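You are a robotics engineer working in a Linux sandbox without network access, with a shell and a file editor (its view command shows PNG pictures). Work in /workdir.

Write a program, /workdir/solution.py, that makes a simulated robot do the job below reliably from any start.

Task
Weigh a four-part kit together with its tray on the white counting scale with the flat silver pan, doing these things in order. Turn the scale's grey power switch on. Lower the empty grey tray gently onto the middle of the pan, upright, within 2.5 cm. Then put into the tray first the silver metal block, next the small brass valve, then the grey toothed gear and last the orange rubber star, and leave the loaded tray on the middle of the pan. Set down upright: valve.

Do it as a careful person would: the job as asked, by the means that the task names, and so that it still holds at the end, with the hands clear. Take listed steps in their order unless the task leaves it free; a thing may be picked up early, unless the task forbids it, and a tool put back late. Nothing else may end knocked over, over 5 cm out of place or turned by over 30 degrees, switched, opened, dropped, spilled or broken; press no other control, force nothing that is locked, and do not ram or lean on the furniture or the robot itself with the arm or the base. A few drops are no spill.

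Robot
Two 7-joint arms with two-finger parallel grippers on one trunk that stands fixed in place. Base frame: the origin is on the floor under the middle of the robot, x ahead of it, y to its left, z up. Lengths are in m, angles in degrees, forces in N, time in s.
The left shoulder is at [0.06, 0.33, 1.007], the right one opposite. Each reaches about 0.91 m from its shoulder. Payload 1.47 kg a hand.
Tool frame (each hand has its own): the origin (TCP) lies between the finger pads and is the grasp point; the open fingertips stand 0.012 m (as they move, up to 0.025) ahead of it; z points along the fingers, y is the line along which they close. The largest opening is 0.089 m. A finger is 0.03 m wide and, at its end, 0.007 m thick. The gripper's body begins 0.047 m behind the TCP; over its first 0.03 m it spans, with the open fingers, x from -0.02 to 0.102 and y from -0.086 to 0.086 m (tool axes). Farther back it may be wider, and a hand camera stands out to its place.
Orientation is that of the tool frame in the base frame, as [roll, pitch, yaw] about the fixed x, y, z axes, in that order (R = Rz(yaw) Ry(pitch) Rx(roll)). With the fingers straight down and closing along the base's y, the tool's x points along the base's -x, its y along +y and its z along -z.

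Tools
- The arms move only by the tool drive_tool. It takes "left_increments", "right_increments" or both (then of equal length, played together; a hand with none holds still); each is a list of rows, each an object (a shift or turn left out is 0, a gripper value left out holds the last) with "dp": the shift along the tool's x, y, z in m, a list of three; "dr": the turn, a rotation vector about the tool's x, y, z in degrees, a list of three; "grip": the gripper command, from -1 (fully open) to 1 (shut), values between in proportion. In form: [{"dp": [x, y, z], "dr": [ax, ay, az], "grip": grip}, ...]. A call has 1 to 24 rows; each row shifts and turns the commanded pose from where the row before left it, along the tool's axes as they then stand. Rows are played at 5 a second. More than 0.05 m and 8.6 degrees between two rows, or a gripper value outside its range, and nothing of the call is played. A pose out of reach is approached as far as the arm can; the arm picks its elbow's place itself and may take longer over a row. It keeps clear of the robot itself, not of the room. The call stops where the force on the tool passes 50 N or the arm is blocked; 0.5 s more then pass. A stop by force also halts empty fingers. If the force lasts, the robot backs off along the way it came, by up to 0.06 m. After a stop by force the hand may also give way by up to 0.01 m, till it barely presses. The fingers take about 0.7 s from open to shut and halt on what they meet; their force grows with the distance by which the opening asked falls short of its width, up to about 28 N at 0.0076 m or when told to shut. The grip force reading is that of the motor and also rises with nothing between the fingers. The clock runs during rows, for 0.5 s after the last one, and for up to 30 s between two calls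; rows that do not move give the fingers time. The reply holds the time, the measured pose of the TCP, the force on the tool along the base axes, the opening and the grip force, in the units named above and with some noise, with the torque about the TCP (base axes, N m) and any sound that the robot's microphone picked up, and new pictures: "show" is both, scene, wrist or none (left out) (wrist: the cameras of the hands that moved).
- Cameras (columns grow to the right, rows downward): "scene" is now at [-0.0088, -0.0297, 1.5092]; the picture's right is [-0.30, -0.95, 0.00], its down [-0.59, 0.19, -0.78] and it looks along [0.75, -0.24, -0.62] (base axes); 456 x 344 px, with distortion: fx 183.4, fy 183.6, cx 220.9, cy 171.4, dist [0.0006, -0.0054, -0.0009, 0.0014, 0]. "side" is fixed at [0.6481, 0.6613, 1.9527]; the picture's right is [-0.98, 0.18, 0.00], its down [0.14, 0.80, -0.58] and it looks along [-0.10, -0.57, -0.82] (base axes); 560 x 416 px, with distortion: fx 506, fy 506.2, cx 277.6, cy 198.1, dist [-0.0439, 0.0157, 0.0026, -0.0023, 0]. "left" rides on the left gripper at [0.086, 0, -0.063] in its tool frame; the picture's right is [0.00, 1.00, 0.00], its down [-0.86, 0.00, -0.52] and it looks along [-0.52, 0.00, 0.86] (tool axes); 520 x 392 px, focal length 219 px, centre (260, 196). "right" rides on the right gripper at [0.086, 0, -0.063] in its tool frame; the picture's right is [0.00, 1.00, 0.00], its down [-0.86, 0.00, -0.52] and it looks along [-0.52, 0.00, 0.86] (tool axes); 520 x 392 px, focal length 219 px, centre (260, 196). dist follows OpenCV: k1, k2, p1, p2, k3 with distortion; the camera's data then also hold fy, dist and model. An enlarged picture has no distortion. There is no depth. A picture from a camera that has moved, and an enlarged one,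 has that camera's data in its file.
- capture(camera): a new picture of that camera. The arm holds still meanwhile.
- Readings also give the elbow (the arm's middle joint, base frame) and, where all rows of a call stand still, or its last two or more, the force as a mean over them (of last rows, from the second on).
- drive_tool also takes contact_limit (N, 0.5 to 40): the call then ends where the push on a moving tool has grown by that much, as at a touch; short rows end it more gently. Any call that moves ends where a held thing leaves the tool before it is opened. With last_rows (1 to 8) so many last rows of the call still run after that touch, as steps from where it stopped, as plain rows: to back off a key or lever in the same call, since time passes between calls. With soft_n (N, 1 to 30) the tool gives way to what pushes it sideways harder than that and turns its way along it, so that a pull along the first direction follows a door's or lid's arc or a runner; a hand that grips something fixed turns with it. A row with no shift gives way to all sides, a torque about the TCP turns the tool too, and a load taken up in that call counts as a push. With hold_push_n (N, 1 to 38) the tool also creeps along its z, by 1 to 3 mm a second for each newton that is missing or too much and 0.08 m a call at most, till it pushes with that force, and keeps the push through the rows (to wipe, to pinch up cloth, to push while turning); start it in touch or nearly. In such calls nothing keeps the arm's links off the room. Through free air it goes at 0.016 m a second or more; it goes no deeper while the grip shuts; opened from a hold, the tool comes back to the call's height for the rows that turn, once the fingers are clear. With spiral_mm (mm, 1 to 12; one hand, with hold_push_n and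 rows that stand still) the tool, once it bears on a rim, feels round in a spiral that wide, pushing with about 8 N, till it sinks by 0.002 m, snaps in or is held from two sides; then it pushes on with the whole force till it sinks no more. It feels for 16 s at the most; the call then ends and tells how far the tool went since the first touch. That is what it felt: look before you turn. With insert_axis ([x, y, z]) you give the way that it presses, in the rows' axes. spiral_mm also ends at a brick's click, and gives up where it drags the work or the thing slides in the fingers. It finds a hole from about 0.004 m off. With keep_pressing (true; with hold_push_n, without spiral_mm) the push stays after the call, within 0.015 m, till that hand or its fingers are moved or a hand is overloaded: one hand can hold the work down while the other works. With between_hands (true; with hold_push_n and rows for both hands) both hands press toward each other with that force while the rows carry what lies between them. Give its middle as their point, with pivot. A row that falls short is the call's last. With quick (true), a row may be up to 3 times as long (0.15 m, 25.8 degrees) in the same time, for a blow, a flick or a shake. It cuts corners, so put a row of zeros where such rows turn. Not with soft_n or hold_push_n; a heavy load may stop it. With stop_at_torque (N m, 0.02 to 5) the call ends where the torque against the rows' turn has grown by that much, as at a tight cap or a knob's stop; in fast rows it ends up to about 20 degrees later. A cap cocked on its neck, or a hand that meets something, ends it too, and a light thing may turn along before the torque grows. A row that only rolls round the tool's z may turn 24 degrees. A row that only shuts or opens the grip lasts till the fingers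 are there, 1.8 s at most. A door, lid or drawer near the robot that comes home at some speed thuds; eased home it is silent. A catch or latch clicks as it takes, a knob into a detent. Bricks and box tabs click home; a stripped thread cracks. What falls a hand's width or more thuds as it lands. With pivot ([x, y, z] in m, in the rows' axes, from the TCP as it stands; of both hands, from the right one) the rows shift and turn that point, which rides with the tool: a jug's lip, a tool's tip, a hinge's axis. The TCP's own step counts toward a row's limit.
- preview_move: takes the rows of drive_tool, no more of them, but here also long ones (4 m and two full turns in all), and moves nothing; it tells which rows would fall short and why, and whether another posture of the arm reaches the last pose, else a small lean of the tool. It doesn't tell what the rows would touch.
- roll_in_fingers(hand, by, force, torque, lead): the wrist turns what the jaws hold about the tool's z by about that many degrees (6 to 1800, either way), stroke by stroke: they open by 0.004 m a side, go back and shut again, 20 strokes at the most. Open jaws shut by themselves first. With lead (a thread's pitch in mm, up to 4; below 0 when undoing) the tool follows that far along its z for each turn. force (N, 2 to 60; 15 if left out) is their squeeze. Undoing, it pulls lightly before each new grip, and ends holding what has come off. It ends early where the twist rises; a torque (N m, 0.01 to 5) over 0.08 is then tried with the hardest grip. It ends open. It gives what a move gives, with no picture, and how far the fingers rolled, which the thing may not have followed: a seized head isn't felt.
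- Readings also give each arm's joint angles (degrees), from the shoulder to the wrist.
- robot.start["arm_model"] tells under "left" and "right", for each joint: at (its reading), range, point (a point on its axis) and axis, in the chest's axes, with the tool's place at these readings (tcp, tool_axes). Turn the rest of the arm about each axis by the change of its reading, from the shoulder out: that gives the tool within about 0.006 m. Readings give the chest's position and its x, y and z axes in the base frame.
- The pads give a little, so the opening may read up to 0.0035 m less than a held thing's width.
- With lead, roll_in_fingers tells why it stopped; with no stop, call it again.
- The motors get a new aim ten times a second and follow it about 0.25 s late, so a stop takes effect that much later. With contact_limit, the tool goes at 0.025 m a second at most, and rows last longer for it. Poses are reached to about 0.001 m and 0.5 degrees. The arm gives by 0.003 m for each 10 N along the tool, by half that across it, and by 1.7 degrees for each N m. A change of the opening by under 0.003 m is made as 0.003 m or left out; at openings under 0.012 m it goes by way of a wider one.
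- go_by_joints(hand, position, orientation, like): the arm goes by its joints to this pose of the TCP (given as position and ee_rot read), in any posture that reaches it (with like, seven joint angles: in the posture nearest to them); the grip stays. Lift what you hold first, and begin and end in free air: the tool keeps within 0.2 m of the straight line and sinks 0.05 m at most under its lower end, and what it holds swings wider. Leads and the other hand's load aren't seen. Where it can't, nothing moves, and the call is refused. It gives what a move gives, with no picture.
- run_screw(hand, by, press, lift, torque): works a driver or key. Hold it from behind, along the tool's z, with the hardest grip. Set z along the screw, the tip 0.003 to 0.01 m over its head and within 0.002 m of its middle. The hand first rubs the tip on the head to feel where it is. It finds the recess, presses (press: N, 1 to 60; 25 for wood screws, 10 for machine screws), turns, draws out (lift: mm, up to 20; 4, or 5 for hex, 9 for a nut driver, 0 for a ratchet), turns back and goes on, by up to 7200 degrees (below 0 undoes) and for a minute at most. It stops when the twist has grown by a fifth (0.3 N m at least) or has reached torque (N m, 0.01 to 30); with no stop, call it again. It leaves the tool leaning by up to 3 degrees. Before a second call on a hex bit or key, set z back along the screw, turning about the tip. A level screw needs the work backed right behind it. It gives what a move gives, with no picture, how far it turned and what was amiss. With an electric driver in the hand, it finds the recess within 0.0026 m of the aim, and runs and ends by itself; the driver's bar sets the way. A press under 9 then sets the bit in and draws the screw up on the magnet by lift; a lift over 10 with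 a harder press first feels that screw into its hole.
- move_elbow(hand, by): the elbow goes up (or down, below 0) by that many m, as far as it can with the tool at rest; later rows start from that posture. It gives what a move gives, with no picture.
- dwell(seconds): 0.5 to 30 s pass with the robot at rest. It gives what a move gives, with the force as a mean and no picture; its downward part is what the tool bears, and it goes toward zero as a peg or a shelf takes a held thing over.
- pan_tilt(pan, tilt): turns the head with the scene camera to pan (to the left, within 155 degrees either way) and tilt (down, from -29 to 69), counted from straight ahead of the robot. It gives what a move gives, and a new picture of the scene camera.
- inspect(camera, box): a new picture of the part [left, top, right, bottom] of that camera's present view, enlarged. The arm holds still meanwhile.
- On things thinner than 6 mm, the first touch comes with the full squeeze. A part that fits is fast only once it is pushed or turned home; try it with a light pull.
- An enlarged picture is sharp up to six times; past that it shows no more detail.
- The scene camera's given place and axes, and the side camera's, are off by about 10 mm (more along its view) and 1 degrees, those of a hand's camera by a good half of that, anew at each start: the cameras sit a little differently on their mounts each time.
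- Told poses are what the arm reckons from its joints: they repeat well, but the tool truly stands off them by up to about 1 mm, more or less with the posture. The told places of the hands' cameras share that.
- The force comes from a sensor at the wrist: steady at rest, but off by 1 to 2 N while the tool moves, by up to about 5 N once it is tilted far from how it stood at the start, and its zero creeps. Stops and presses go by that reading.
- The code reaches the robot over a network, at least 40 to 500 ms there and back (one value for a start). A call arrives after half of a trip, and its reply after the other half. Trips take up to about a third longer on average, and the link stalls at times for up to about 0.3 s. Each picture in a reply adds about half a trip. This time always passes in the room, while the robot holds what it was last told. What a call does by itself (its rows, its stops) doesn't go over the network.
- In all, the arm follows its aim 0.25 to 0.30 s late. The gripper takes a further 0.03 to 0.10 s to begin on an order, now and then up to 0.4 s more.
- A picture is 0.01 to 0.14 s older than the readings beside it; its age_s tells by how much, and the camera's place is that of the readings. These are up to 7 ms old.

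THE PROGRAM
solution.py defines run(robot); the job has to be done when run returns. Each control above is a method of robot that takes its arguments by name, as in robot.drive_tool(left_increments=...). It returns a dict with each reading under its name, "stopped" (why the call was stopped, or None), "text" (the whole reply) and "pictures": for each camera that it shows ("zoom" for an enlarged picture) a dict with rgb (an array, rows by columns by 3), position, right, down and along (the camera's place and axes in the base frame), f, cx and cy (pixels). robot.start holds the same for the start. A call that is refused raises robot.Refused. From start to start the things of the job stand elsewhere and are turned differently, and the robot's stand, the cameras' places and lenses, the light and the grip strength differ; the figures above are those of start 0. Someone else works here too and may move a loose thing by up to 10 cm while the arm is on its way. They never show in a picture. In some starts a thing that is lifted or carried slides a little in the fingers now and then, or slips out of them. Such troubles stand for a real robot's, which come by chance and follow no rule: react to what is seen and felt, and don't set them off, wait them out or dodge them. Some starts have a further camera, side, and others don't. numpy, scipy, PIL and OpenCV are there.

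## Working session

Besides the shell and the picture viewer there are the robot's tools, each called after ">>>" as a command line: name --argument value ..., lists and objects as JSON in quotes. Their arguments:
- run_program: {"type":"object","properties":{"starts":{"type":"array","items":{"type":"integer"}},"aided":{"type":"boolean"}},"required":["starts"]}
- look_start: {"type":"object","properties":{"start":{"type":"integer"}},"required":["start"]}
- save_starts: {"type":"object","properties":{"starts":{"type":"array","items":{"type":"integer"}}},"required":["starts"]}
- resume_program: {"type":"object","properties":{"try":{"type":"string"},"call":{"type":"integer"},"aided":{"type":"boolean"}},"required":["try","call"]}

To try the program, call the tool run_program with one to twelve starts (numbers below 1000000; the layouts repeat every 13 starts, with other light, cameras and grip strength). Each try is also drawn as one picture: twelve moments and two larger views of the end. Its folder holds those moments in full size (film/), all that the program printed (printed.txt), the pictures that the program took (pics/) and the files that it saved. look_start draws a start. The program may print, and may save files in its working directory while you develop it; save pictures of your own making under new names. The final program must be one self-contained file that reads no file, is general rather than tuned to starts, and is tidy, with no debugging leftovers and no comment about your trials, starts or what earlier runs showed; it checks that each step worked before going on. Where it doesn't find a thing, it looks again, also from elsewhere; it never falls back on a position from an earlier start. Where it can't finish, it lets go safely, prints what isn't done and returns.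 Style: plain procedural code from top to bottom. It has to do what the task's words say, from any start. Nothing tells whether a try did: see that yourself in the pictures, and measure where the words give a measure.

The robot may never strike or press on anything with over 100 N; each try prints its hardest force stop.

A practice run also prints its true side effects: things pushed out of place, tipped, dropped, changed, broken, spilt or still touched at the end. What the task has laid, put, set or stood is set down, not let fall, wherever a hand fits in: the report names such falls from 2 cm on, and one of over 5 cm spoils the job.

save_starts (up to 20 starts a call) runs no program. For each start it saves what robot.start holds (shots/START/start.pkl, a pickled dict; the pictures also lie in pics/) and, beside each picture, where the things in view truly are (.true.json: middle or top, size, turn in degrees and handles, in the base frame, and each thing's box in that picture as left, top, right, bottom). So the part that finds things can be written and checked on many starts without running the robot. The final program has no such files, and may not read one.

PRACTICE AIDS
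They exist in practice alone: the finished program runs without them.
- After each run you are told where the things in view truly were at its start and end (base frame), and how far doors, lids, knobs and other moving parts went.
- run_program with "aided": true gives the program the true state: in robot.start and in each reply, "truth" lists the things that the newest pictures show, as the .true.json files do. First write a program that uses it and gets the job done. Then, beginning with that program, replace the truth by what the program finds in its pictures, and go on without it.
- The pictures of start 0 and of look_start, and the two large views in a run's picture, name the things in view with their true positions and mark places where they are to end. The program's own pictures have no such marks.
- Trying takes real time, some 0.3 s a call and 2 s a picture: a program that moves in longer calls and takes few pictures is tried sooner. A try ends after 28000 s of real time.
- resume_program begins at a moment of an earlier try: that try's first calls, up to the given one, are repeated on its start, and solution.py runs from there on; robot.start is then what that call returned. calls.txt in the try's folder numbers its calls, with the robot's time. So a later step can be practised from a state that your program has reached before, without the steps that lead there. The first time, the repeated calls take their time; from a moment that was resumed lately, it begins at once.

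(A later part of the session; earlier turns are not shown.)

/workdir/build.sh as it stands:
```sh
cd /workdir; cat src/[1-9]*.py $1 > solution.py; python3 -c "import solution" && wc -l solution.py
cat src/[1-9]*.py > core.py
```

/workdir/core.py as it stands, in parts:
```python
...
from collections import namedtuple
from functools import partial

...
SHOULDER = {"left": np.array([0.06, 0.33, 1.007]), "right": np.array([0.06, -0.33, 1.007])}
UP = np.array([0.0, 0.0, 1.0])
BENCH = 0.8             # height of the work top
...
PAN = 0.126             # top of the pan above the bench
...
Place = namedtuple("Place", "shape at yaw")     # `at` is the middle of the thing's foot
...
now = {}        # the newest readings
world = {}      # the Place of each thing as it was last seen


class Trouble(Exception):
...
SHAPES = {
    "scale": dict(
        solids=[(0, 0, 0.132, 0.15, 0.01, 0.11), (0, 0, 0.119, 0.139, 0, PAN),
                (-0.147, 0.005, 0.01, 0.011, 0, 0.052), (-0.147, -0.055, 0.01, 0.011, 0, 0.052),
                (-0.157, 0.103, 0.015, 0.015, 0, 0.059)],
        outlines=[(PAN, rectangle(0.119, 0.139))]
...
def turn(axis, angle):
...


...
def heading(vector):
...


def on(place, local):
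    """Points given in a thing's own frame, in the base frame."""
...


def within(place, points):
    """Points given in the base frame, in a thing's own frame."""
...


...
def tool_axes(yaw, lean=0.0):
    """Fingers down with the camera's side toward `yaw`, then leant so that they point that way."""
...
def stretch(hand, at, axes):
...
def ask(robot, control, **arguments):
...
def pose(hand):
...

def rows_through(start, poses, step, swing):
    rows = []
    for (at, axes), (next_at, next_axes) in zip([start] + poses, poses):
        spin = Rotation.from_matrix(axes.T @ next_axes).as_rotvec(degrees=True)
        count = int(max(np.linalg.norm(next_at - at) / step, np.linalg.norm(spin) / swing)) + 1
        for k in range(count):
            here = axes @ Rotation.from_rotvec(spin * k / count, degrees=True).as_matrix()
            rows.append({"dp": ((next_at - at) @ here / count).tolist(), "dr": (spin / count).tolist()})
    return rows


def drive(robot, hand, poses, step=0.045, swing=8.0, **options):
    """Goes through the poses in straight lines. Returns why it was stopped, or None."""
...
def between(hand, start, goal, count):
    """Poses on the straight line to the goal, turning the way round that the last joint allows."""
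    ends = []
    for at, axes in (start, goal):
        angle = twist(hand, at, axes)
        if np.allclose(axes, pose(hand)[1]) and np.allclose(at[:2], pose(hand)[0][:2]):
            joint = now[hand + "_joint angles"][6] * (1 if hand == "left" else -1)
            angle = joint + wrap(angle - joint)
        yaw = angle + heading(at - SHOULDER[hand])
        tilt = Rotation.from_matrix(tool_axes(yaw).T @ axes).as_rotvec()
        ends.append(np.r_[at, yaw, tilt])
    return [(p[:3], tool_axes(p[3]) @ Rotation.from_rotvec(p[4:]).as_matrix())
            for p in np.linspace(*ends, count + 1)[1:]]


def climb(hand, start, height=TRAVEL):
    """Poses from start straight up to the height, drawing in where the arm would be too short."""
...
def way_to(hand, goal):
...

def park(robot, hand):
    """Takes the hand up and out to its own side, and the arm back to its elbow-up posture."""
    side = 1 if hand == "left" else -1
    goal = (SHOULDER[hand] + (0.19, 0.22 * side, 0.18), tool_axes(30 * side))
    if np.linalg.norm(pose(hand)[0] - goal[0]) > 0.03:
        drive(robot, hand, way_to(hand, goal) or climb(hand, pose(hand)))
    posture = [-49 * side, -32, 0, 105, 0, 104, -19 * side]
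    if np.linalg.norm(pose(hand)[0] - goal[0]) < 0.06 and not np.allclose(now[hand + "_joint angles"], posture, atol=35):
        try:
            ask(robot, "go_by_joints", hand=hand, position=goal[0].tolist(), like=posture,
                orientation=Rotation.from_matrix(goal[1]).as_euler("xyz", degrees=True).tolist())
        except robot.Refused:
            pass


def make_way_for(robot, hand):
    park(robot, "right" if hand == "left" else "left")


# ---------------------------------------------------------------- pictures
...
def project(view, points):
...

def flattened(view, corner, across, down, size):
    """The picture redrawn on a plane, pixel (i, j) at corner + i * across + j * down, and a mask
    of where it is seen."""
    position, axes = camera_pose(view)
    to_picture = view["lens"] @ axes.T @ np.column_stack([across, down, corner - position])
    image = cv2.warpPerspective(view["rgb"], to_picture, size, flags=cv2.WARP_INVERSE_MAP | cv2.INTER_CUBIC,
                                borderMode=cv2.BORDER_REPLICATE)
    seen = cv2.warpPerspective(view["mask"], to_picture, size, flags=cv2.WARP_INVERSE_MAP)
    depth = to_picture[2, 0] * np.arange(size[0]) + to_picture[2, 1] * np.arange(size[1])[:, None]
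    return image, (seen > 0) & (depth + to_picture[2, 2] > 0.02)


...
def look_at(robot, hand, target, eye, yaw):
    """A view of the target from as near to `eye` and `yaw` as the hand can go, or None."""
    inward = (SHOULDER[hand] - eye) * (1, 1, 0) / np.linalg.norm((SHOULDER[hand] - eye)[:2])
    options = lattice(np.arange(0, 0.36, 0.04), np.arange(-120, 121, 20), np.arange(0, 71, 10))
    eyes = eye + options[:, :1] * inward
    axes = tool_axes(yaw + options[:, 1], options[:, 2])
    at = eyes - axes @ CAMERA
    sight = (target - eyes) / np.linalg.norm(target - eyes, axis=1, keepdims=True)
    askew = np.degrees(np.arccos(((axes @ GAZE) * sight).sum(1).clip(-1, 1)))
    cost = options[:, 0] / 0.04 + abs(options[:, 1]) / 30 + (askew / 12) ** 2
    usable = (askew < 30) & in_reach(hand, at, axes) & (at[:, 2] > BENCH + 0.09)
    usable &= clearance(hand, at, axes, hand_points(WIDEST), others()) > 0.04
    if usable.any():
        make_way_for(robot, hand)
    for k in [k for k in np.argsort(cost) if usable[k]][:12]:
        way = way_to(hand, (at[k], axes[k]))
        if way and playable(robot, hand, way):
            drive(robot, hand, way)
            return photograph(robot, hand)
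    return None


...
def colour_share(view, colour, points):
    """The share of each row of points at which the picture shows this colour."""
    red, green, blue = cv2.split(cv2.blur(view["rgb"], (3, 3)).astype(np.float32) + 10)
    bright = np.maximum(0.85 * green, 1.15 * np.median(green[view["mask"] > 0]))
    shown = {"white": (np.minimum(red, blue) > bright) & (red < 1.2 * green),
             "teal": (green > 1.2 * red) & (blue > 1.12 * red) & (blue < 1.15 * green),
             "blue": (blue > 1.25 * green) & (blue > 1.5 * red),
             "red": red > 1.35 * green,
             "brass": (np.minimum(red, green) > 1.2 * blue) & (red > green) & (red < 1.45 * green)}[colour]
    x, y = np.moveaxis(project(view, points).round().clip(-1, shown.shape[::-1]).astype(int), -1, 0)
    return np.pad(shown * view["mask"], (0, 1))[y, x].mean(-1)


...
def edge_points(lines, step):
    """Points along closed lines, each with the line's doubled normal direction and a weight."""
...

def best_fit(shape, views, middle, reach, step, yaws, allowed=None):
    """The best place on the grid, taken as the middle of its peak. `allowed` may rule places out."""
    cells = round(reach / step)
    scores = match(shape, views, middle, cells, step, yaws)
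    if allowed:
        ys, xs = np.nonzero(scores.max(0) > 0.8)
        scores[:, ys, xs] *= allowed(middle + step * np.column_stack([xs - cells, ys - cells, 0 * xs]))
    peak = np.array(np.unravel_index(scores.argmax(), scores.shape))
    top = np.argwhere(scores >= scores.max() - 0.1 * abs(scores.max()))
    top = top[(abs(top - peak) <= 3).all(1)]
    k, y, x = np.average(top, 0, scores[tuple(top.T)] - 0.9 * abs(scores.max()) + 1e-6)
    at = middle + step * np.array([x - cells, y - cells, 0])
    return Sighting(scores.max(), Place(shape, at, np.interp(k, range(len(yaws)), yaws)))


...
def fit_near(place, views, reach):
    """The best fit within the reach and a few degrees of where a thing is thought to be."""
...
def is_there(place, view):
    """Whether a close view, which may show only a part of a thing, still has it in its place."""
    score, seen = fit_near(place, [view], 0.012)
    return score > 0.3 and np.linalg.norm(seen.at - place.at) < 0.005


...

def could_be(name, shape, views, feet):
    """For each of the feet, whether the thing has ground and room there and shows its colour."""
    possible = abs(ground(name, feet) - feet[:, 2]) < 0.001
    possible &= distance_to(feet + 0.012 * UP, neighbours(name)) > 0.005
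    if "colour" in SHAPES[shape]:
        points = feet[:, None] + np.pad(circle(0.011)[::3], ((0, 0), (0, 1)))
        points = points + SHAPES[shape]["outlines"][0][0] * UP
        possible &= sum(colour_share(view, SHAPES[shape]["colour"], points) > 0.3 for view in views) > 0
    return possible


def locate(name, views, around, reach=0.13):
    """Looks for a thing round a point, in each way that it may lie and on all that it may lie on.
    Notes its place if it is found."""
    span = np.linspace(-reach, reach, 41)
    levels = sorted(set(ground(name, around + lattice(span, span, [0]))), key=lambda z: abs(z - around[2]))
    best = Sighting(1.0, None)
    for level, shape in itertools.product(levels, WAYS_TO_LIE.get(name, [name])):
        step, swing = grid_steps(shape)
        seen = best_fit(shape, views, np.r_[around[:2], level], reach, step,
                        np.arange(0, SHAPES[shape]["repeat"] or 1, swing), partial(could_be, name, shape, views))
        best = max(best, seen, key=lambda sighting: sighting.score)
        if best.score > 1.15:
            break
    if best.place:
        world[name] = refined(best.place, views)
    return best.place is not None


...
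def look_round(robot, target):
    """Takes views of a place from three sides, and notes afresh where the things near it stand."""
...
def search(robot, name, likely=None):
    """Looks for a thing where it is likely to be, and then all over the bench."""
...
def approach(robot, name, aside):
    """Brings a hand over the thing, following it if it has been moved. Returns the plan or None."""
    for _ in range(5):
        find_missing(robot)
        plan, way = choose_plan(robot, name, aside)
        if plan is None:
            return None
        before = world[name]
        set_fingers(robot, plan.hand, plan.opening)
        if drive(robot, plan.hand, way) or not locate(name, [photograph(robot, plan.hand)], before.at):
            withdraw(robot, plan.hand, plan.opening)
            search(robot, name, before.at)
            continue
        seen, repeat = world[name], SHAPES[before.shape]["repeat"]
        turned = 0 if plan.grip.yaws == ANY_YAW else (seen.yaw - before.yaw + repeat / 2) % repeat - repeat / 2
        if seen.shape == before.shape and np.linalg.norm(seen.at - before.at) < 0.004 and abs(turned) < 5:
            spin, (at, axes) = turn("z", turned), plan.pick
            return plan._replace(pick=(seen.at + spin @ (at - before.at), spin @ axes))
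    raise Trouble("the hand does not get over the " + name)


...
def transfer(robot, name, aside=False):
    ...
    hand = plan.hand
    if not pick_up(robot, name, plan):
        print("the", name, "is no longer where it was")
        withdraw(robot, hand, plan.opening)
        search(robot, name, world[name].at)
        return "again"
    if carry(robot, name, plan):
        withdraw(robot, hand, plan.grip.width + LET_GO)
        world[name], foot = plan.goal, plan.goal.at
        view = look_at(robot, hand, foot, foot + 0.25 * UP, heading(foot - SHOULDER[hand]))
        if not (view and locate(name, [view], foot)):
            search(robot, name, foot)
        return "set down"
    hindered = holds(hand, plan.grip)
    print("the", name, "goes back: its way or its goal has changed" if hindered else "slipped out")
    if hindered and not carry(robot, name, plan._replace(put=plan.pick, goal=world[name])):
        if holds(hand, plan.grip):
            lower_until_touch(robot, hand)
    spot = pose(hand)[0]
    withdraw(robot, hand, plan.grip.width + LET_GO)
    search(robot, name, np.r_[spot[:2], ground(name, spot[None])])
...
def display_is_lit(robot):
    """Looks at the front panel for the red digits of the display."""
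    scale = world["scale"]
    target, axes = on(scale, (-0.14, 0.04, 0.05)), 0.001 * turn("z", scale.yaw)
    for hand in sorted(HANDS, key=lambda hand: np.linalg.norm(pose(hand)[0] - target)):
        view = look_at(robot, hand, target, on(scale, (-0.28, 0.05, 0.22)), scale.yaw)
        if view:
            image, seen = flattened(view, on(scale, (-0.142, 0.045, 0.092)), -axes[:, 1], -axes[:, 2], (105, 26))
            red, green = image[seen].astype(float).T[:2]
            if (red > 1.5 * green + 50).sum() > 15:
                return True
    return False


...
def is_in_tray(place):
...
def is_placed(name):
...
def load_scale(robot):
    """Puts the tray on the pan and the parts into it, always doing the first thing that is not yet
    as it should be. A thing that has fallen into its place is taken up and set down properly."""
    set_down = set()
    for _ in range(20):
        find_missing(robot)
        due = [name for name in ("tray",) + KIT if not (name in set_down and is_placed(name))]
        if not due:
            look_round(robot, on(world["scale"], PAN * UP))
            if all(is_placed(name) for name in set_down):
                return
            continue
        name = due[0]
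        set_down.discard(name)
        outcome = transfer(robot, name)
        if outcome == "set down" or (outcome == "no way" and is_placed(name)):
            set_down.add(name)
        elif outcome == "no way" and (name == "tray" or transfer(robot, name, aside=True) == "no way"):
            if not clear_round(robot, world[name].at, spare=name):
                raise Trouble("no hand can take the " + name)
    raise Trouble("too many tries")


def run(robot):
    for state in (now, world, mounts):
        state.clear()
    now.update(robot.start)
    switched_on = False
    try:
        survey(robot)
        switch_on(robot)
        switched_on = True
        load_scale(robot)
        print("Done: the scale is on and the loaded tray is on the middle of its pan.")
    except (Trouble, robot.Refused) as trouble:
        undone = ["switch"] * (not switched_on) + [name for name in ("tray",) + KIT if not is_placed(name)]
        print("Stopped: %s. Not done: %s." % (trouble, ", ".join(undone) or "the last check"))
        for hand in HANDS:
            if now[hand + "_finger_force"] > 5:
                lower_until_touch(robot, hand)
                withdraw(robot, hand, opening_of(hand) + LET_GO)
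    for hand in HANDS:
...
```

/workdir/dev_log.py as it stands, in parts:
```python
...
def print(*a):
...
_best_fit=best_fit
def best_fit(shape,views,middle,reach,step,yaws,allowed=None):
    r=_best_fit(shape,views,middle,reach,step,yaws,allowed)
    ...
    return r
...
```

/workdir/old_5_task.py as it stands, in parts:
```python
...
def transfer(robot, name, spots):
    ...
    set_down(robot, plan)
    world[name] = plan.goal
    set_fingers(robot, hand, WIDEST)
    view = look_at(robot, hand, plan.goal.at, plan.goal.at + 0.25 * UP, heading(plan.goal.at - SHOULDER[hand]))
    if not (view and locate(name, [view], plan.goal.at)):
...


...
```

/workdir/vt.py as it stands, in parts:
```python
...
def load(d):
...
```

View /tmp/a.png

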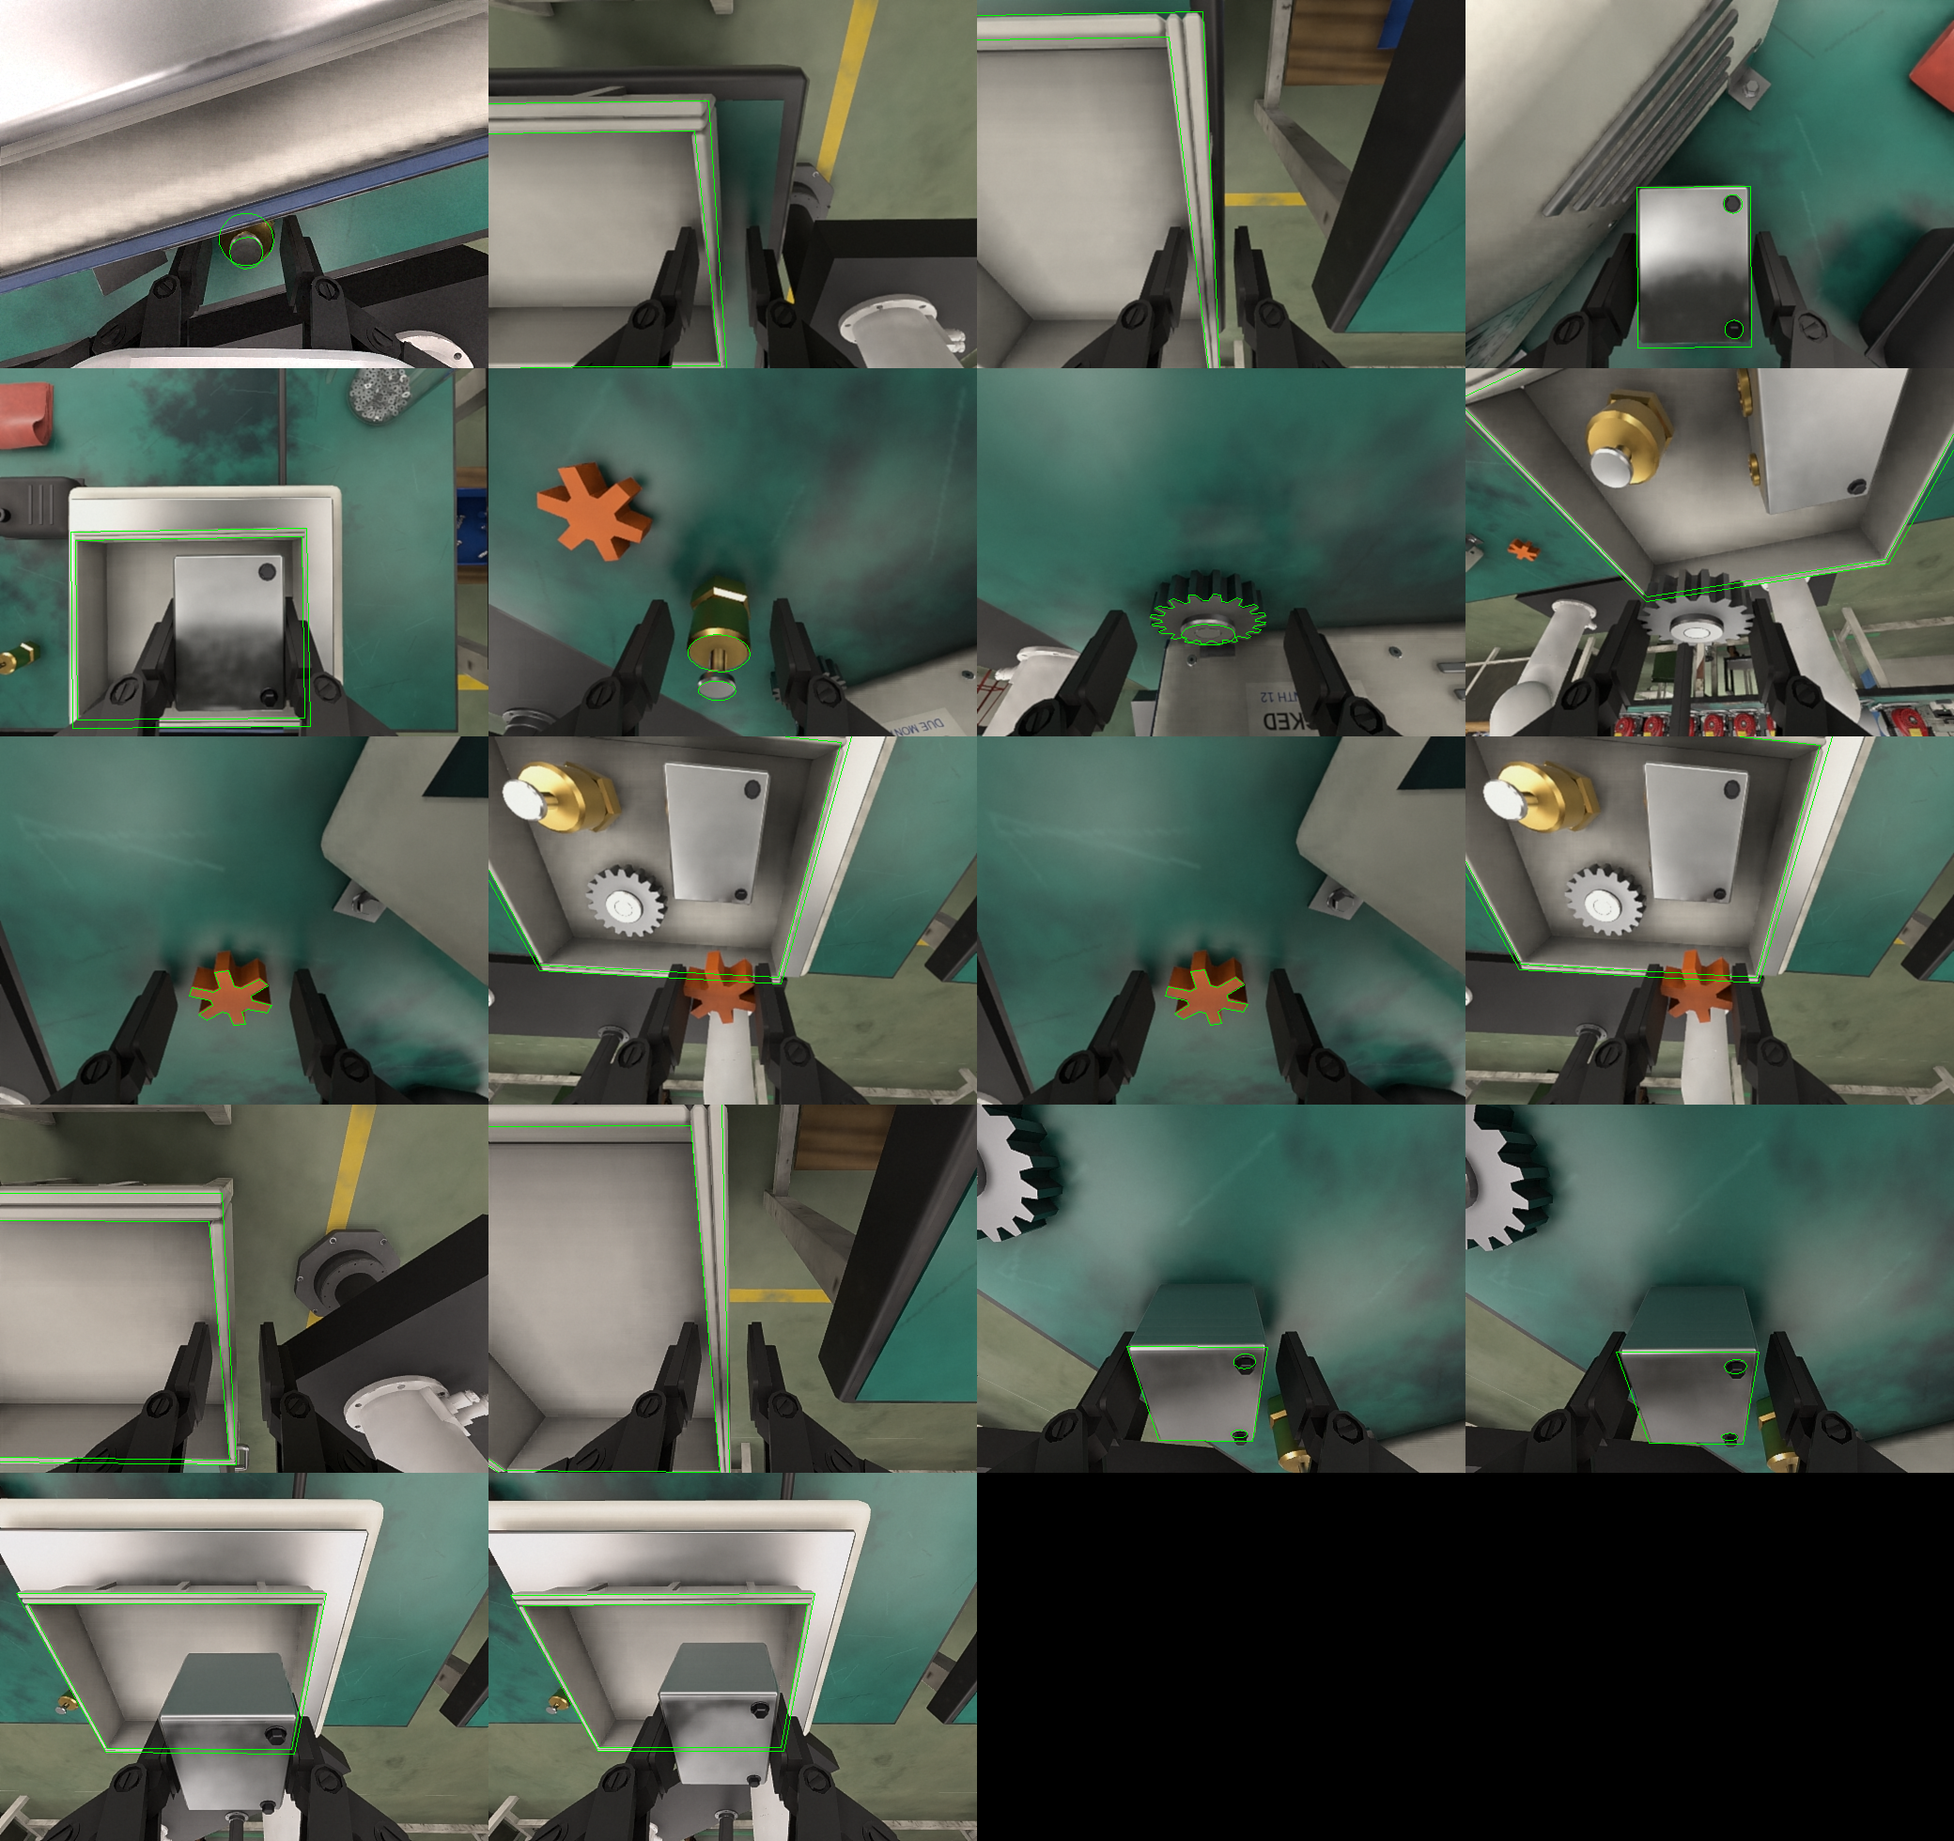

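```bash
cd /workdir && python - <<'EOF'
import re
def sub(f,a,b):
    s=open(f).read();assert s.count(a)==1,(f,a,s.count(a));open(f,'w').write(s.replace(a,b))
s=open('src/2_motion.py').read()
i=s.index('def park(');j=s.index('def make_way_for')
s=s[:i]+'''def park(robot, hand):
    """Takes the hand up and out to its own side. An arm that has wound itself up is unwound by its
    joints; the tool swings wide then, so that is done only higher than anything on the bench."""
    side = 1 if hand == "left" else -1
    rest = (SHOULDER[hand] + (0.19, 0.22 * side, 0.18), tool_axes(30 * side))
    if np.linalg.norm(pose(hand)[0] - rest[0]) < 0.03:
        return
    drive(robot, hand, way_to(hand, rest) or climb(hand, pose(hand)))
    if np.linalg.norm(pose(hand)[0] - rest[0]) < 0.06 and not np.allclose(joints_of(hand), POSTURE, atol=90):
        aloft = rest[0] + (-0.09, 0.03 * side, 0.135)
        drive(robot, hand, [(aloft, rest[1])])
        if np.linalg.norm(pose(hand)[0] - aloft) < 0.02:
            with suppress(robot.Refused):
                ask(robot, "go_by_joints", hand=hand, position=aloft.tolist(), like=POSTURE,
                    orientation=Rotation.from_matrix(rest[1]).as_euler("xyz", degrees=True).tolist())
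        drive(robot, hand, [rest])


'''+s[j:]
open('src/2_motion.py','w').write(s)
sub('src/2_motion.py','''def rows_through(''','''def joints_of(hand):
    return now[hand + "_joint angles"]


def rows_through(''')
sub('src/2_motion.py','now[hand + "_joint angles"][6]','joints_of(hand)[6]')
sub('src/1_shapes.py','from functools','from contextlib import suppress\nfrom functools')
sub('src/1_shapes.py','UP = np.array','POSTURE = [-15, -35, -20, 100, -12, 110, 0]    # an arm\'s joints with the elbow up and nothing wound up\nUP = np.array')
sub('src/1_shapes.py','''world = {}      # the Place of each thing as it was last seen
''','''world = {}      # the Place of each thing as it was last seen
doubted = []    # the feet at which a close view has failed to show a thing
''')
sub('src/3_vision.py','''    cost = options[:, 0] / 0.04 + abs(options[:, 1]) / 30 + (askew / 12) ** 2
''','''    cost = (options[:, 0] / 0.04 + abs(options[:, 1]) / 30 + (askew / 12) ** 2 + (options[:, 2] / 45) ** 4
            + ((0.3 - stretch(hand, at, axes)).clip(0) / 0.04) ** 2)
''')
sub('src/3_vision.py','''def flattened(''','''def sampled(view, image, points):
    """The image's values where the view shows these points, and 0 where it doesn't."""
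    x, y = np.moveaxis(project(view, points).round().clip(-1, image.shape[::-1]).astype(int), -1, 0)
    return np.pad(image * view["mask"], (0, 1))[y, x]


def flattened(''')
sub('src/4_find.py','''    x, y = np.moveaxis(project(view, points).round().clip(-1, shown.shape[::-1]).astype(int), -1, 0)
    return np.pad(shown * view["mask"], (0, 1))[y, x].mean(-1)
''','''    return sampled(view, shown, points).mean(-1)
''')
sub('src/4_find.py','''    """Whether a close view, which may show only a part of a thing, still has it in its place."""
    score, seen = fit_near(place, [view], 0.012)
    return score > 0.3 and np.linalg.norm(seen.at - place.at) < 0.005
''','''    """Whether as much of a thing as a close view can show is still in its place. Where such a view
    has failed before and the thing was found there all the same, it has no say."""
    height, *lines = SHAPES[place.shape]["outlines"][0]
    points = edge_points(lines, 0.002)[:, :3] * (1, 1, 0) + height * UP
    in_sight = sampled(view, view["mask"], on(place, points)).mean()
    if (in_sight < 0.1 or any(np.linalg.norm(place.at - foot) < 0.005 for foot in doubted)
            or fit_near(place, [view], 0.003).score > 0.55 * in_sight):
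        return True
    doubted.append(place.at)
    return False
''')
sub('src/4_find.py','''def could_be(name, shape, views, feet):
    """For each of the feet, whether the thing has ground and room there and shows its colour."""''','''def likelihood(name, shape, views, feet):
    """A weight for each of the feet: 0 unless the thing has ground and room there and shows its
    colour, and a little over 1 where it was last."""''')
sub('src/4_find.py','''    return possible

''','''    if name in world and world[name].shape == shape:
        return possible * np.where(np.linalg.norm(feet - world[name].at, axis=1) < 0.006, 1.2, 1)
    return possible

''')
sub('src/4_find.py','partial(could_be,','partial(likelihood,')
sub('src/4_find.py','''allowed=None):
    """The best place on the grid, taken as the middle of its peak. `allowed` may rule places out."""''','''weight=None):
    """The best place on the grid, taken as the middle of its peak. `weight` may rate the places."""''')
sub('src/4_find.py','    if allowed:','    if weight:')
sub('src/4_find.py','*= allowed(','*= weight(')
sub('src/7_pick.py','''        world[name], foot = plan.goal, plan.goal.at
        view = look_at(robot, hand, foot, foot + 0.25 * UP, heading(foot - SHOULDER[hand]))
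        if not (view and locate(name, [view], foot)):
            search(robot, name, foot)
''','''        world[name] = plan.goal
        look_round(robot, (world["tray"] if is_in_tray(plan.goal) else plan.goal).at)
''')
sub('src/7_pick.py','''np.linalg.norm(seen.at - before.at) < 0.004 and abs(turned) < 5:''','''np.linalg.norm(seen.at - before.at) < play and abs(turned) < 5:''')
sub('src/7_pick.py','''        if seen.shape == before.shape and''','''        play = 0.008 if name == "tray" else 0.004
        if seen.shape == before.shape and''')
sub('src/8_job.py','''        if not due:
            look_round(robot, on(world["scale"], PAN * UP))
            if all(is_placed(name) for name in set_down):
                return
            continue
''','''        if not due:
            return
''')
sub('src/8_job.py','(now, world, mounts)','(now, world, doubted, mounts)')
sub('src/8_job.py','(-0.28, 0.05, 0.22)','(-0.25, 0.05, 0.27)')
sub('dev_log.py','''def best_fit(shape,views,middle,reach,step,yaws,allowed=None):''','''def best_fit(shape,views,middle,reach,step,yaws,allowed=None):''')
EOF
sh build.sh dev_log.py
cat > t8.py <<'EOF'
# display visibility from steeper eyes
from vt import *
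import cv2
ims=[]
for d,c in (('014_start7',211.2),('014_start3',None)):
    L=load(d)
    for e in L:
        v=e['view']
        if v['camera'] not in S.HANDS or 'scale' not in e['world'] or e['clock']<100: continue
        sc=S.Place(*e['world']['scale']);eye=S.within(sc,v['position'])
        if eye[0]>-.17 or eye[2]<.2 or abs(eye[1])>.3: continue
        ax=.001*S.turn('z',sc.yaw)
        im,seen=S.flattened(v,S.on(sc,(-.142,.045,.092)),-ax[:,1],-ax[:,2],(105,26))
        r,g=im[seen].astype(float).T[:2];print(d,e['clock'],eye.round(2),seen.mean().round(2),(r>1.5*g+50).sum())
EOF
python t8.py
```

```text
1257 solution.py
014_start7 211.2 [-0.29  0.09  0.22] 1.0 285
014_start3 149.4 [-0.28  0.05  0.22] 1.0 263
014_start3 179.0 [-0.2  -0.21  0.29] 0.0 0
014_start3 214.3 [-0.19 -0.21  0.29] 0.0 0
014_start3 342.4 [-0.23  0.26  0.29] 0.06 0
014_start3 408.6 [-0.25  0.28  0.29] 0.0 0
014_start3 487.4 [-0.24  0.28  0.29] 0.0 0
014_start3 564.2 [-0.24  0.28  0.29] 0.0 0
014_start3 641.8 [-0.24  0.28  0.29] 0.0 0
014_start3 720.0 [-0.24  0.28  0.29] 0.0 0
014_start3 796.9 [-0.24  0.28  0.29] 0.0 0
014_start3 874.4 [-0.24  0.28  0.29] 0.0 0
014_start3 953.0 [-0.24  0.28  0.29] 0.0 0
014_start3 1031.7 [-0.23  0.28  0.29] 0.0 0
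014_start3 1109.7 [-0.23  0.28  0.29] 0.0 0
014_start3 1186.8 [-0.23  0.28  0.29] 0.0 0
014_start3 1262.1 [-0.23  0.27  0.29] 0.0 0
014_start3 1340.1 [-0.23  0.27  0.29] 0.0 0
014_start3 1419.2 [-0.23  0.27  0.29] 0.0 0
014_start3 1498.5 [-0.23  0.27  0.29] 0.0 0
```

>>> run_program --starts '[7,3,1,11,5,0]' --aided true

```text
start 7: the program ran to its end; ended at 522 s after 298 calls; force stops 0; side effects: none; picture: runs/015_start7/film.png
truly, at the start (base frame, m): counting scale power switch middle [0.326, -0.147, 0.843], turned to 0.0 degrees (shut 0.0, open 90.0); counting tray middle [0.381, -0.561, 0.82], turned -90.0 degrees; scale pan top [0.48, -0.25, 0.926], turned -90.0 degrees; valve block middle [0.55, 0.173, 0.822], turned -140.0 degrees; counting tray top [0.381, -0.561, 0.804], turned -90.0 degrees; poppet valve middle [0.31, -0.21, 0.82], turned 45.0 degrees; hardened pump gear middle [0.376, -0.057, 0.809], turned -48.0 degrees; coupling spider middle [0.371, 0.14, 0.807], turned -131.0 degrees; scale pan middle [0.48, -0.25, 0.921], slid to -0.0 (shut 0.0, open 0.005); poppet stem middle [0.31, -0.21, 0.854], slid to -0.0 (shut 0.0, open 0.008); counting scale sample button middle [0.329, -0.305, 0.84], slid to -0.0 (shut 0.0, open 0.004); counting scale tare button middle [0.329, -0.245, 0.84], slid to -0.0 (shut 0.0, open 0.004)
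truly, at the end (base frame, m): counting scale power switch middle [0.326, -0.146, 0.843], turned to 89.9 degrees (shut 0.0, open 90.0); counting tray middle [0.48, -0.25, 0.945], turned 0.0 degrees; scale pan top [0.48, -0.25, 0.925], turned -90.0 degrees; valve block middle [0.507, -0.291, 0.952], turned 180.0 degrees; counting tray top [0.48, -0.25, 0.929], turned 0.0 degrees; poppet valve middle [0.523, -0.207, 0.949], turned -50.0 degrees; hardened pump gear middle [0.447, -0.216, 0.938], turned 37.0 degrees; coupling spider middle [0.438, -0.295, 0.936], turned 126.0 degrees; air decay tester sealing pad middle [0.52, 0.41, 1.06], slid to 0.0 (shut 0.0, open 0.08); air decay tester test button middle [0.369, 0.455, 0.841], slid to -0.0 (shut 0.0, open 0.004); counting scale sample button middle [0.329, -0.305, 0.84], slid to -0.0 (shut 0.0, open 0.004); scale pan middle [0.48, -0.25, 0.92], slid to 0.0005 (shut 0.0, open 0.005); counting scale tare button middle [0.329, -0.245, 0.84], slid to -0.0 (shut 0.0, open 0.004)
truly, parts that move: counting scale power switch turns from 0 (shut) to 90 (open) degrees: 0 at the start, 0 to 89.9 on the way, 89.9 at the end; scale pan slides from 0 (shut) to 5 (open) mm: -0 at the start, -0 to 0.6 on the way, 0.5 at the end; poppet stem slides from 0 (shut) to 8 (open) mm: -0 at the start, -0 to -0 on the way, -0 at the end; counting scale sample button slides from 0 (shut) to 4 (open) mm: -0 at the start, -0 to -0 on the way, -0 at the end; counting scale tare button slides from 0 (shut) to 4 (open) mm: -0 at the start, -0 to -0 on the way, -0 at the end; air decay tester sealing pad slides from 0 (shut) to 80 (open) mm: 0 at the start, 0 to 0 on the way, 0 at the end; air decay tester test button slides from 0 (shut) to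 4 (open) mm: -0 at the start, -0 to -0 on the way, -0 at the end; length gauge power switch turns from 0 (shut) to 90 (open) degrees: 0 at the start, 0 to 0 on the way, 0 at the end

start 3: the program ran to its end; ended at 441 s after 209 calls; force stops 0; side effects: none; picture: runs/015_start3/film.png
truly, at the start (base frame, m): counting scale power switch middle [0.444, -0.37, 0.843], turned to 0.0 degrees (shut 0.0, open 90.0); counting tray middle [0.142, -0.675, 0.82], turned -135.0 degrees; scale pan top [0.481, -0.552, 0.926], turned -135.0 degrees; valve block middle [0.63, -0.2, 0.822], turned -169.0 degrees; counting tray top [0.142, -0.675, 0.804], turned -135.0 degrees; poppet valve middle [0.566, -0.274, 0.82], turned 47.0 degrees; hardened pump gear middle [0.704, -0.099, 0.809], turned 13.0 degrees; coupling spider middle [0.651, -0.418, 0.807], turned -61.0 degrees; scale pan middle [0.481, -0.552, 0.921], slid to -0.0 (shut 0.0, open 0.005); counting scale tare button middle [0.377, -0.441, 0.84], slid to -0.0 (shut 0.0, open 0.004); counting scale sample button middle [0.335, -0.484, 0.84], slid to -0.0 (shut 0.0, open 0.004); poppet stem middle [0.566, -0.274, 0.854], slid to -0.0 (shut 0.0, open 0.008)
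truly, at the end (base frame, m): counting scale power switch middle [0.445, -0.369, 0.843], turned to 90.0 degrees (shut 0.0, open 90.0); counting tray middle [0.48, -0.553, 0.946], turned -45.0 degrees; scale pan top [0.481, -0.552, 0.926], turned -135.0 degrees; valve block middle [0.472, -0.601, 0.952], turned 135.0 degrees; counting tray top [0.48, -0.553, 0.93], turned -45.0 degrees; poppet valve middle [0.566, -0.274, 0.82], turned 47.0 degrees; hardened pump gear middle [0.704, -0.099, 0.809], turned 13.0 degrees; coupling spider middle [0.651, -0.418, 0.807], turned -61.0 degrees; scale pan middle [0.481, -0.552, 0.921], slid to 0.0003 (shut 0.0, open 0.005); counting scale sample button middle [0.335, -0.484, 0.84], slid to -0.0 (shut 0.0, open 0.004); counting scale tare button middle [0.377, -0.441, 0.84], slid to -0.0 (shut 0.0, open 0.004)
truly, parts that move: counting scale power switch turns from 0 (shut) to 90 (open) degrees: 0 at the start, 0 to 90 on the way, 90 at the end; scale pan slides from 0 (shut) to 5 (open) mm: -0 at the start, -0 to 0.3 on the way, 0.3 at the end; counting scale tare button slides from 0 (shut) to 4 (open) mm: -0 at the start, -0 to -0 on the way, -0 at the end; counting scale sample button slides from 0 (shut) to 4 (open) mm: -0 at the start, -0 to -0 on the way, -0 at the end; poppet stem slides from 0 (shut) to 8 (open) mm: -0 at the start, -0 to -0 on the way, -0 at the end; length gauge power switch turns from 0 (shut) to 90 (open) degrees: 0 at the start, 0 to 0 on the way, 0 at the end; length gauge probe slides from 0 (shut) to 80 (open) mm: 0 at the start, 0 to 0 on the way, 0 at the end; coils drawer slides from 0 (shut) to 359 (open) mm: 0 at the start, 0 to 0 on the way, 0 at the end

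start 1: the program ran to its end; ended at 730 s after 396 calls; force stops 0; side effects: none; picture: runs/015_start1/film.png
truly, at the start (base frame, m): counting scale power switch middle [0.576, 0.053, 0.843], turned to 0.0 degrees (shut 0.0, open 90.0); counting tray middle [0.811, -0.376, 0.82], turned -90.0 degrees; scale pan top [0.73, -0.05, 0.926], turned -90.0 degrees; valve block middle [0.753, 0.212, 0.822], turned 131.0 degrees; counting tray top [0.811, -0.376, 0.804], turned -90.0 degrees; poppet valve middle [0.52, -0.055, 0.82], turned -162.0 degrees; hardened pump gear middle [0.601, 0.375, 0.809], turned 7.0 degrees; coupling spider middle [0.528, 0.295, 0.807], turned -154.0 degrees; poppet stem middle [0.52, -0.055, 0.854], slid to -0.0 (shut 0.0, open 0.008); counting scale sample button middle [0.579, -0.105, 0.84], slid to -0.0 (shut 0.0, open 0.004); counting scale tare button middle [0.579, -0.045, 0.84], slid to -0.0 (shut 0.0, open 0.004)
truly, at the end (base frame, m): counting scale power switch middle [0.576, 0.054, 0.843], turned to 90.0 degrees (shut 0.0, open 90.0); counting tray middle [0.728, -0.05, 0.945], turned 0.0 degrees; scale pan top [0.73, -0.05, 0.925], turned -90.0 degrees; valve block middle [0.75, -0.087, 0.952], turned 165.0 degrees; counting tray top [0.728, -0.05, 0.929], turned 0.0 degrees; poppet valve middle [0.764, -0.006, 0.949], turned 159.0 degrees; hardened pump gear middle [0.7, -0.018, 0.938], turned -18.0 degrees; coupling spider middle [0.688, -0.062, 0.946], turned -141.0 degrees
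truly, parts that move: counting scale power switch turns from 0 (shut) to 90 (open) degrees: 0 at the start, 0 to 90 on the way, 90 at the end; poppet stem slides from 0 (shut) to 8 (open) mm: -0 at the start, -0 to -0 on the way, -0 at the end; counting scale sample button slides from 0 (shut) to 4 (open) mm: -0 at the start, -0 to -0 on the way, -0 at the end; counting scale tare button slides from 0 (shut) to 4 (open) mm: -0 at the start, -0 to -0 on the way, -0 at the end; scale pan slides from 0 (shut) to 5 (open) mm: -0 at the start, -0 to 0.7 on the way, 0.5 at the end; length gauge power switch turns from 0 (shut) to 90 (open) degrees: 0 at the start, 0 to 0 on the way, 0 at the end; length gauge probe slides from 0 (shut) to 80 (open) mm: 0 at the start, 0 to 0 on the way, 0 at the end; coils drawer slides from 0 (shut) to 359 (open) mm: 0 at the start, 0 to 0 on the way, 0 at the end

start 11: the program ran to its end; ended at 542 s after 276 calls; force stops 0; side effects: none; picture: runs/015_start11/film.png
truly, at the start (base frame, m): counting scale power switch middle [0.444, -0.37, 0.843], turned to 0.0 degrees (shut 0.0, open 90.0); counting tray middle [0.381, -0.791, 0.82], turned -135.0 degrees; scale pan top [0.481, -0.552, 0.926], turned -135.0 degrees; valve block middle [0.682, -0.144, 0.822], turned -115.0 degrees; counting tray top [0.381, -0.791, 0.804], turned -135.0 degrees; poppet valve middle [0.503, -0.313, 0.82], turned 58.0 degrees; hardened pump gear middle [0.784, -0.019, 0.809], turned 135.0 degrees; coupling spider middle [0.626, -0.352, 0.807], turned 96.0 degrees; scale pan middle [0.481, -0.552, 0.921], slid to -0.0 (shut 0.0, open 0.005); counting scale sample button middle [0.335, -0.484, 0.84], slid to -0.0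 (shut 0.0, open 0.004); counting scale tare button middle [0.377, -0.441, 0.84], slid to -0.0 (shut 0.0, open 0.004); poppet stem middle [0.503, -0.313, 0.854], slid to -0.0 (shut 0.0, open 0.008)
truly, at the end (base frame, m): counting scale power switch middle [0.445, -0.369, 0.843], turned to 90.0 degrees (shut 0.0, open 90.0); counting tray middle [0.481, -0.553, 0.945], turned -45.0 degrees; scale pan top [0.481, -0.552, 0.925], turned -135.0 degrees; valve block middle [0.474, -0.6, 0.952], turned -45.0 degrees; counting tray top [0.481, -0.553, 0.929], turned -45.0 degrees; poppet valve middle [0.544, -0.55, 0.949], turned -59.0 degrees; hardened pump gear middle [0.483, -0.508, 0.938], turned 68.0 degrees; coupling spider middle [0.422, -0.555, 0.936], turned 116.0 degrees; scale pan middle [0.481, -0.552, 0.92], slid to 0.0005 (shut 0.0, open 0.005); poppet stem middle [0.544, -0.55, 0.983], slid to -0.0 (shut 0.0, open 0.008); counting scale sample button middle [0.335, -0.484, 0.84], slid to -0.0 (shut 0.0, open 0.004); counting scale tare button middle [0.377, -0.441, 0.84], slid to -0.0 (shut 0.0, open 0.004)
truly, parts that move: counting scale power switch turns from 0 (shut) to 90 (open) degrees: 0 at the start, 0 to 90 on the way, 90 at the end; scale pan slides from 0 (shut) to 5 (open) mm: -0 at the start, -0 to 0.5 on the way, 0.5 at the end; counting scale sample button slides from 0 (shut) to 4 (open) mm: -0 at the start, -0 to -0 on the way, -0 at the end; counting scale tare button slides from 0 (shut) to 4 (open) mm: -0 at the start, -0 to -0 on the way, -0 at the end; poppet stem slides from 0 (shut) to 8 (open) mm: -0 at the start, -0 to -0 on the way, -0 at the end; length gauge power switch turns from 0 (shut) to 90 (open) degrees: 0 at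 the start, 0 to 0 on the way, 0 at the end; length gauge probe slides from 0 (shut) to 80 (open) mm: 0 at the start, 0 to 0 on the way, 0 at the end; air decay tester test button slides from 0 (shut) to 4 (open) mm: -0 at the start, -0 to -0 on the way, -0 at the end

start 5: the program ran to its end; ended at 557 s after 283 calls; force stops 0; side effects: none; picture: runs/015_start5/film.png
truly, at the start (base frame, m): counting scale power switch middle [0.526, 0.053, 0.843], turned to 0.0 degrees (shut 0.0, open 90.0); counting tray middle [0.742, -0.388, 0.82], turned -90.0 degrees; scale pan top [0.68, -0.05, 0.926], turned -90.0 degrees; valve block middle [0.524, 0.148, 0.822], turned -127.0 degrees; counting tray top [0.742, -0.388, 0.804], turned -90.0 degrees; poppet valve middle [0.61, 0.165, 0.82], turned -53.0 degrees; hardened pump gear middle [0.465, 0.355, 0.809], turned -14.0 degrees; coupling spider middle [0.719, 0.21, 0.807], turned -109.0 degrees; counting scale sample button middle [0.529, -0.105, 0.84], slid to -0.0 (shut 0.0, open 0.004); counting scale tare button middle [0.529, -0.045, 0.84], slid to -0.0 (shut 0.0, open 0.004); poppet stem middle [0.61, 0.165, 0.854], slid to -0.0 (shut 0.0, open 0.008); scale pan middle [0.68, -0.05, 0.921], slid to -0.0 (shut 0.0, open 0.005)
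truly, at the end (base frame, m): counting scale power switch middle [0.526, 0.054, 0.843], turned to 90.0 degrees (shut 0.0, open 90.0); counting tray middle [0.679, -0.05, 0.945], turned 0.0 degrees; scale pan top [0.68, -0.05, 0.925], turned -90.0 degrees; valve block middle [0.714, -0.083, 0.952], turned -90.0 degrees; counting tray top [0.679, -0.05, 0.929], turned 0.0 degrees; poppet valve middle [0.723, -0.002, 0.949], turned -5.0 degrees; hardened pump gear middle [0.652, -0.015, 0.938], turned 57.0 degrees; coupling spider middle [0.647, -0.095, 0.936], turned -129.0 degrees
truly, parts that move: counting scale power switch turns from 0 (shut) to 90 (open) degrees: 0 at the start, 0 to 90 on the way, 90 at the end; counting scale sample button slides from 0 (shut) to 4 (open) mm: -0 at the start, -0 to -0 on the way, -0 at the end; counting scale tare button slides from 0 (shut) to 4 (open) mm: -0 at the start, -0 to -0 on the way, -0 at the end; poppet stem slides from 0 (shut) to 8 (open) mm: -0 at the start, -0 to -0 on the way, -0 at the end; scale pan slides from 0 (shut) to 5 (open) mm: -0 at the start, -0 to 0.6 on the way, 0.5 at the end; length gauge power switch turns from 0 (shut) to 90 (open) degrees: 0 at the start, 0 to 0 on the way, 0 at the end; length gauge probe slides from 0 (shut) to 80 (open) mm: 0 at the start, 0 to 0 on the way, 0 at the end; coils drawer slides from 0 (shut) to 359 (open) mm: 0 at the start, 0 to 0 on the way, 0 at the end

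start 0: the program ran to its end; ended at 473 s after 230 calls; force stops 0; side effects: none; picture: runs/015_start0/film.png
truly, at the start (base frame, m): counting scale power switch middle [0.526, 0.003, 0.843], turned to 0.0 degrees (shut 0.0, open 90.0); counting tray middle [0.533, -0.415, 0.82], turned -90.0 degrees; scale pan top [0.68, -0.1, 0.926], turned -90.0 degrees; valve block middle [0.722, 0.265, 0.822], turned 153.0 degrees; counting tray top [0.533, -0.415, 0.804], turned -90.0 degrees; poppet valve middle [0.749, 0.143, 0.82], turned -168.0 degrees; hardened pump gear middle [0.621, 0.274, 0.809], turned 180.0 degrees; coupling spider middle [0.517, 0.237, 0.807], turned 91.0 degrees; counting scale tare button middle [0.529, -0.095, 0.84], slid to -0.0 (shut 0.0, open 0.004); counting scale sample button middle [0.529, -0.155, 0.84], slid to -0.0 (shut 0.0, open 0.004); scale pan middle [0.68, -0.1, 0.921], slid to -0.0 (shut 0.0, open 0.005)
truly, at the end (base frame, m): counting scale power switch middle [0.526, 0.004, 0.843], turned to 90.0 degrees (shut 0.0, open 90.0); counting tray middle [0.68, -0.099, 0.945], turned 0.0 degrees; scale pan top [0.68, -0.1, 0.925], turned -90.0 degrees; valve block middle [0.709, -0.131, 0.952], turned 75.0 degrees; counting tray top [0.68, -0.099, 0.929], turned 0.0 degrees; poppet valve middle [0.716, -0.05, 0.949], turned -166.0 degrees; hardened pump gear middle [0.654, -0.067, 0.938], turned 167.0 degrees; coupling spider middle [0.639, -0.144, 0.936], turned 31.0 degrees
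truly, parts that move: counting scale power switch turns from 0 (shut) to 90 (open) degrees: 0 at the start, 0 to 90 on the way, 90 at the end; counting scale tare button slides from 0 (shut) to 4 (open) mm: -0 at the start, -0 to -0 on the way, -0 at the end; counting scale sample button slides from 0 (shut) to 4 (open) mm: -0 at the start, -0 to -0 on the way, -0 at the end; scale pan slides from 0 (shut) to 5 (open) mm: -0 at the start, -0 to 0.5 on the way, 0.5 at the end; length gauge power switch turns from 0 (shut) to 90 (open) degrees: 0 at the start, 0 to 0 on the way, 0 at the end; length gauge probe slides from 0 (shut) to 80 (open) mm: 0 at the start, 0 to 0 on the way, 0 at the end; poppet stem slides from 0 (shut) to 8 (open) mm: -0 at the start, -0 to -0 on the way, -0 at the end; coils drawer slides from 0 (shut) to 359 (open) mm: 0 at the start, 0 to 0 on the way, 0 at the end
```

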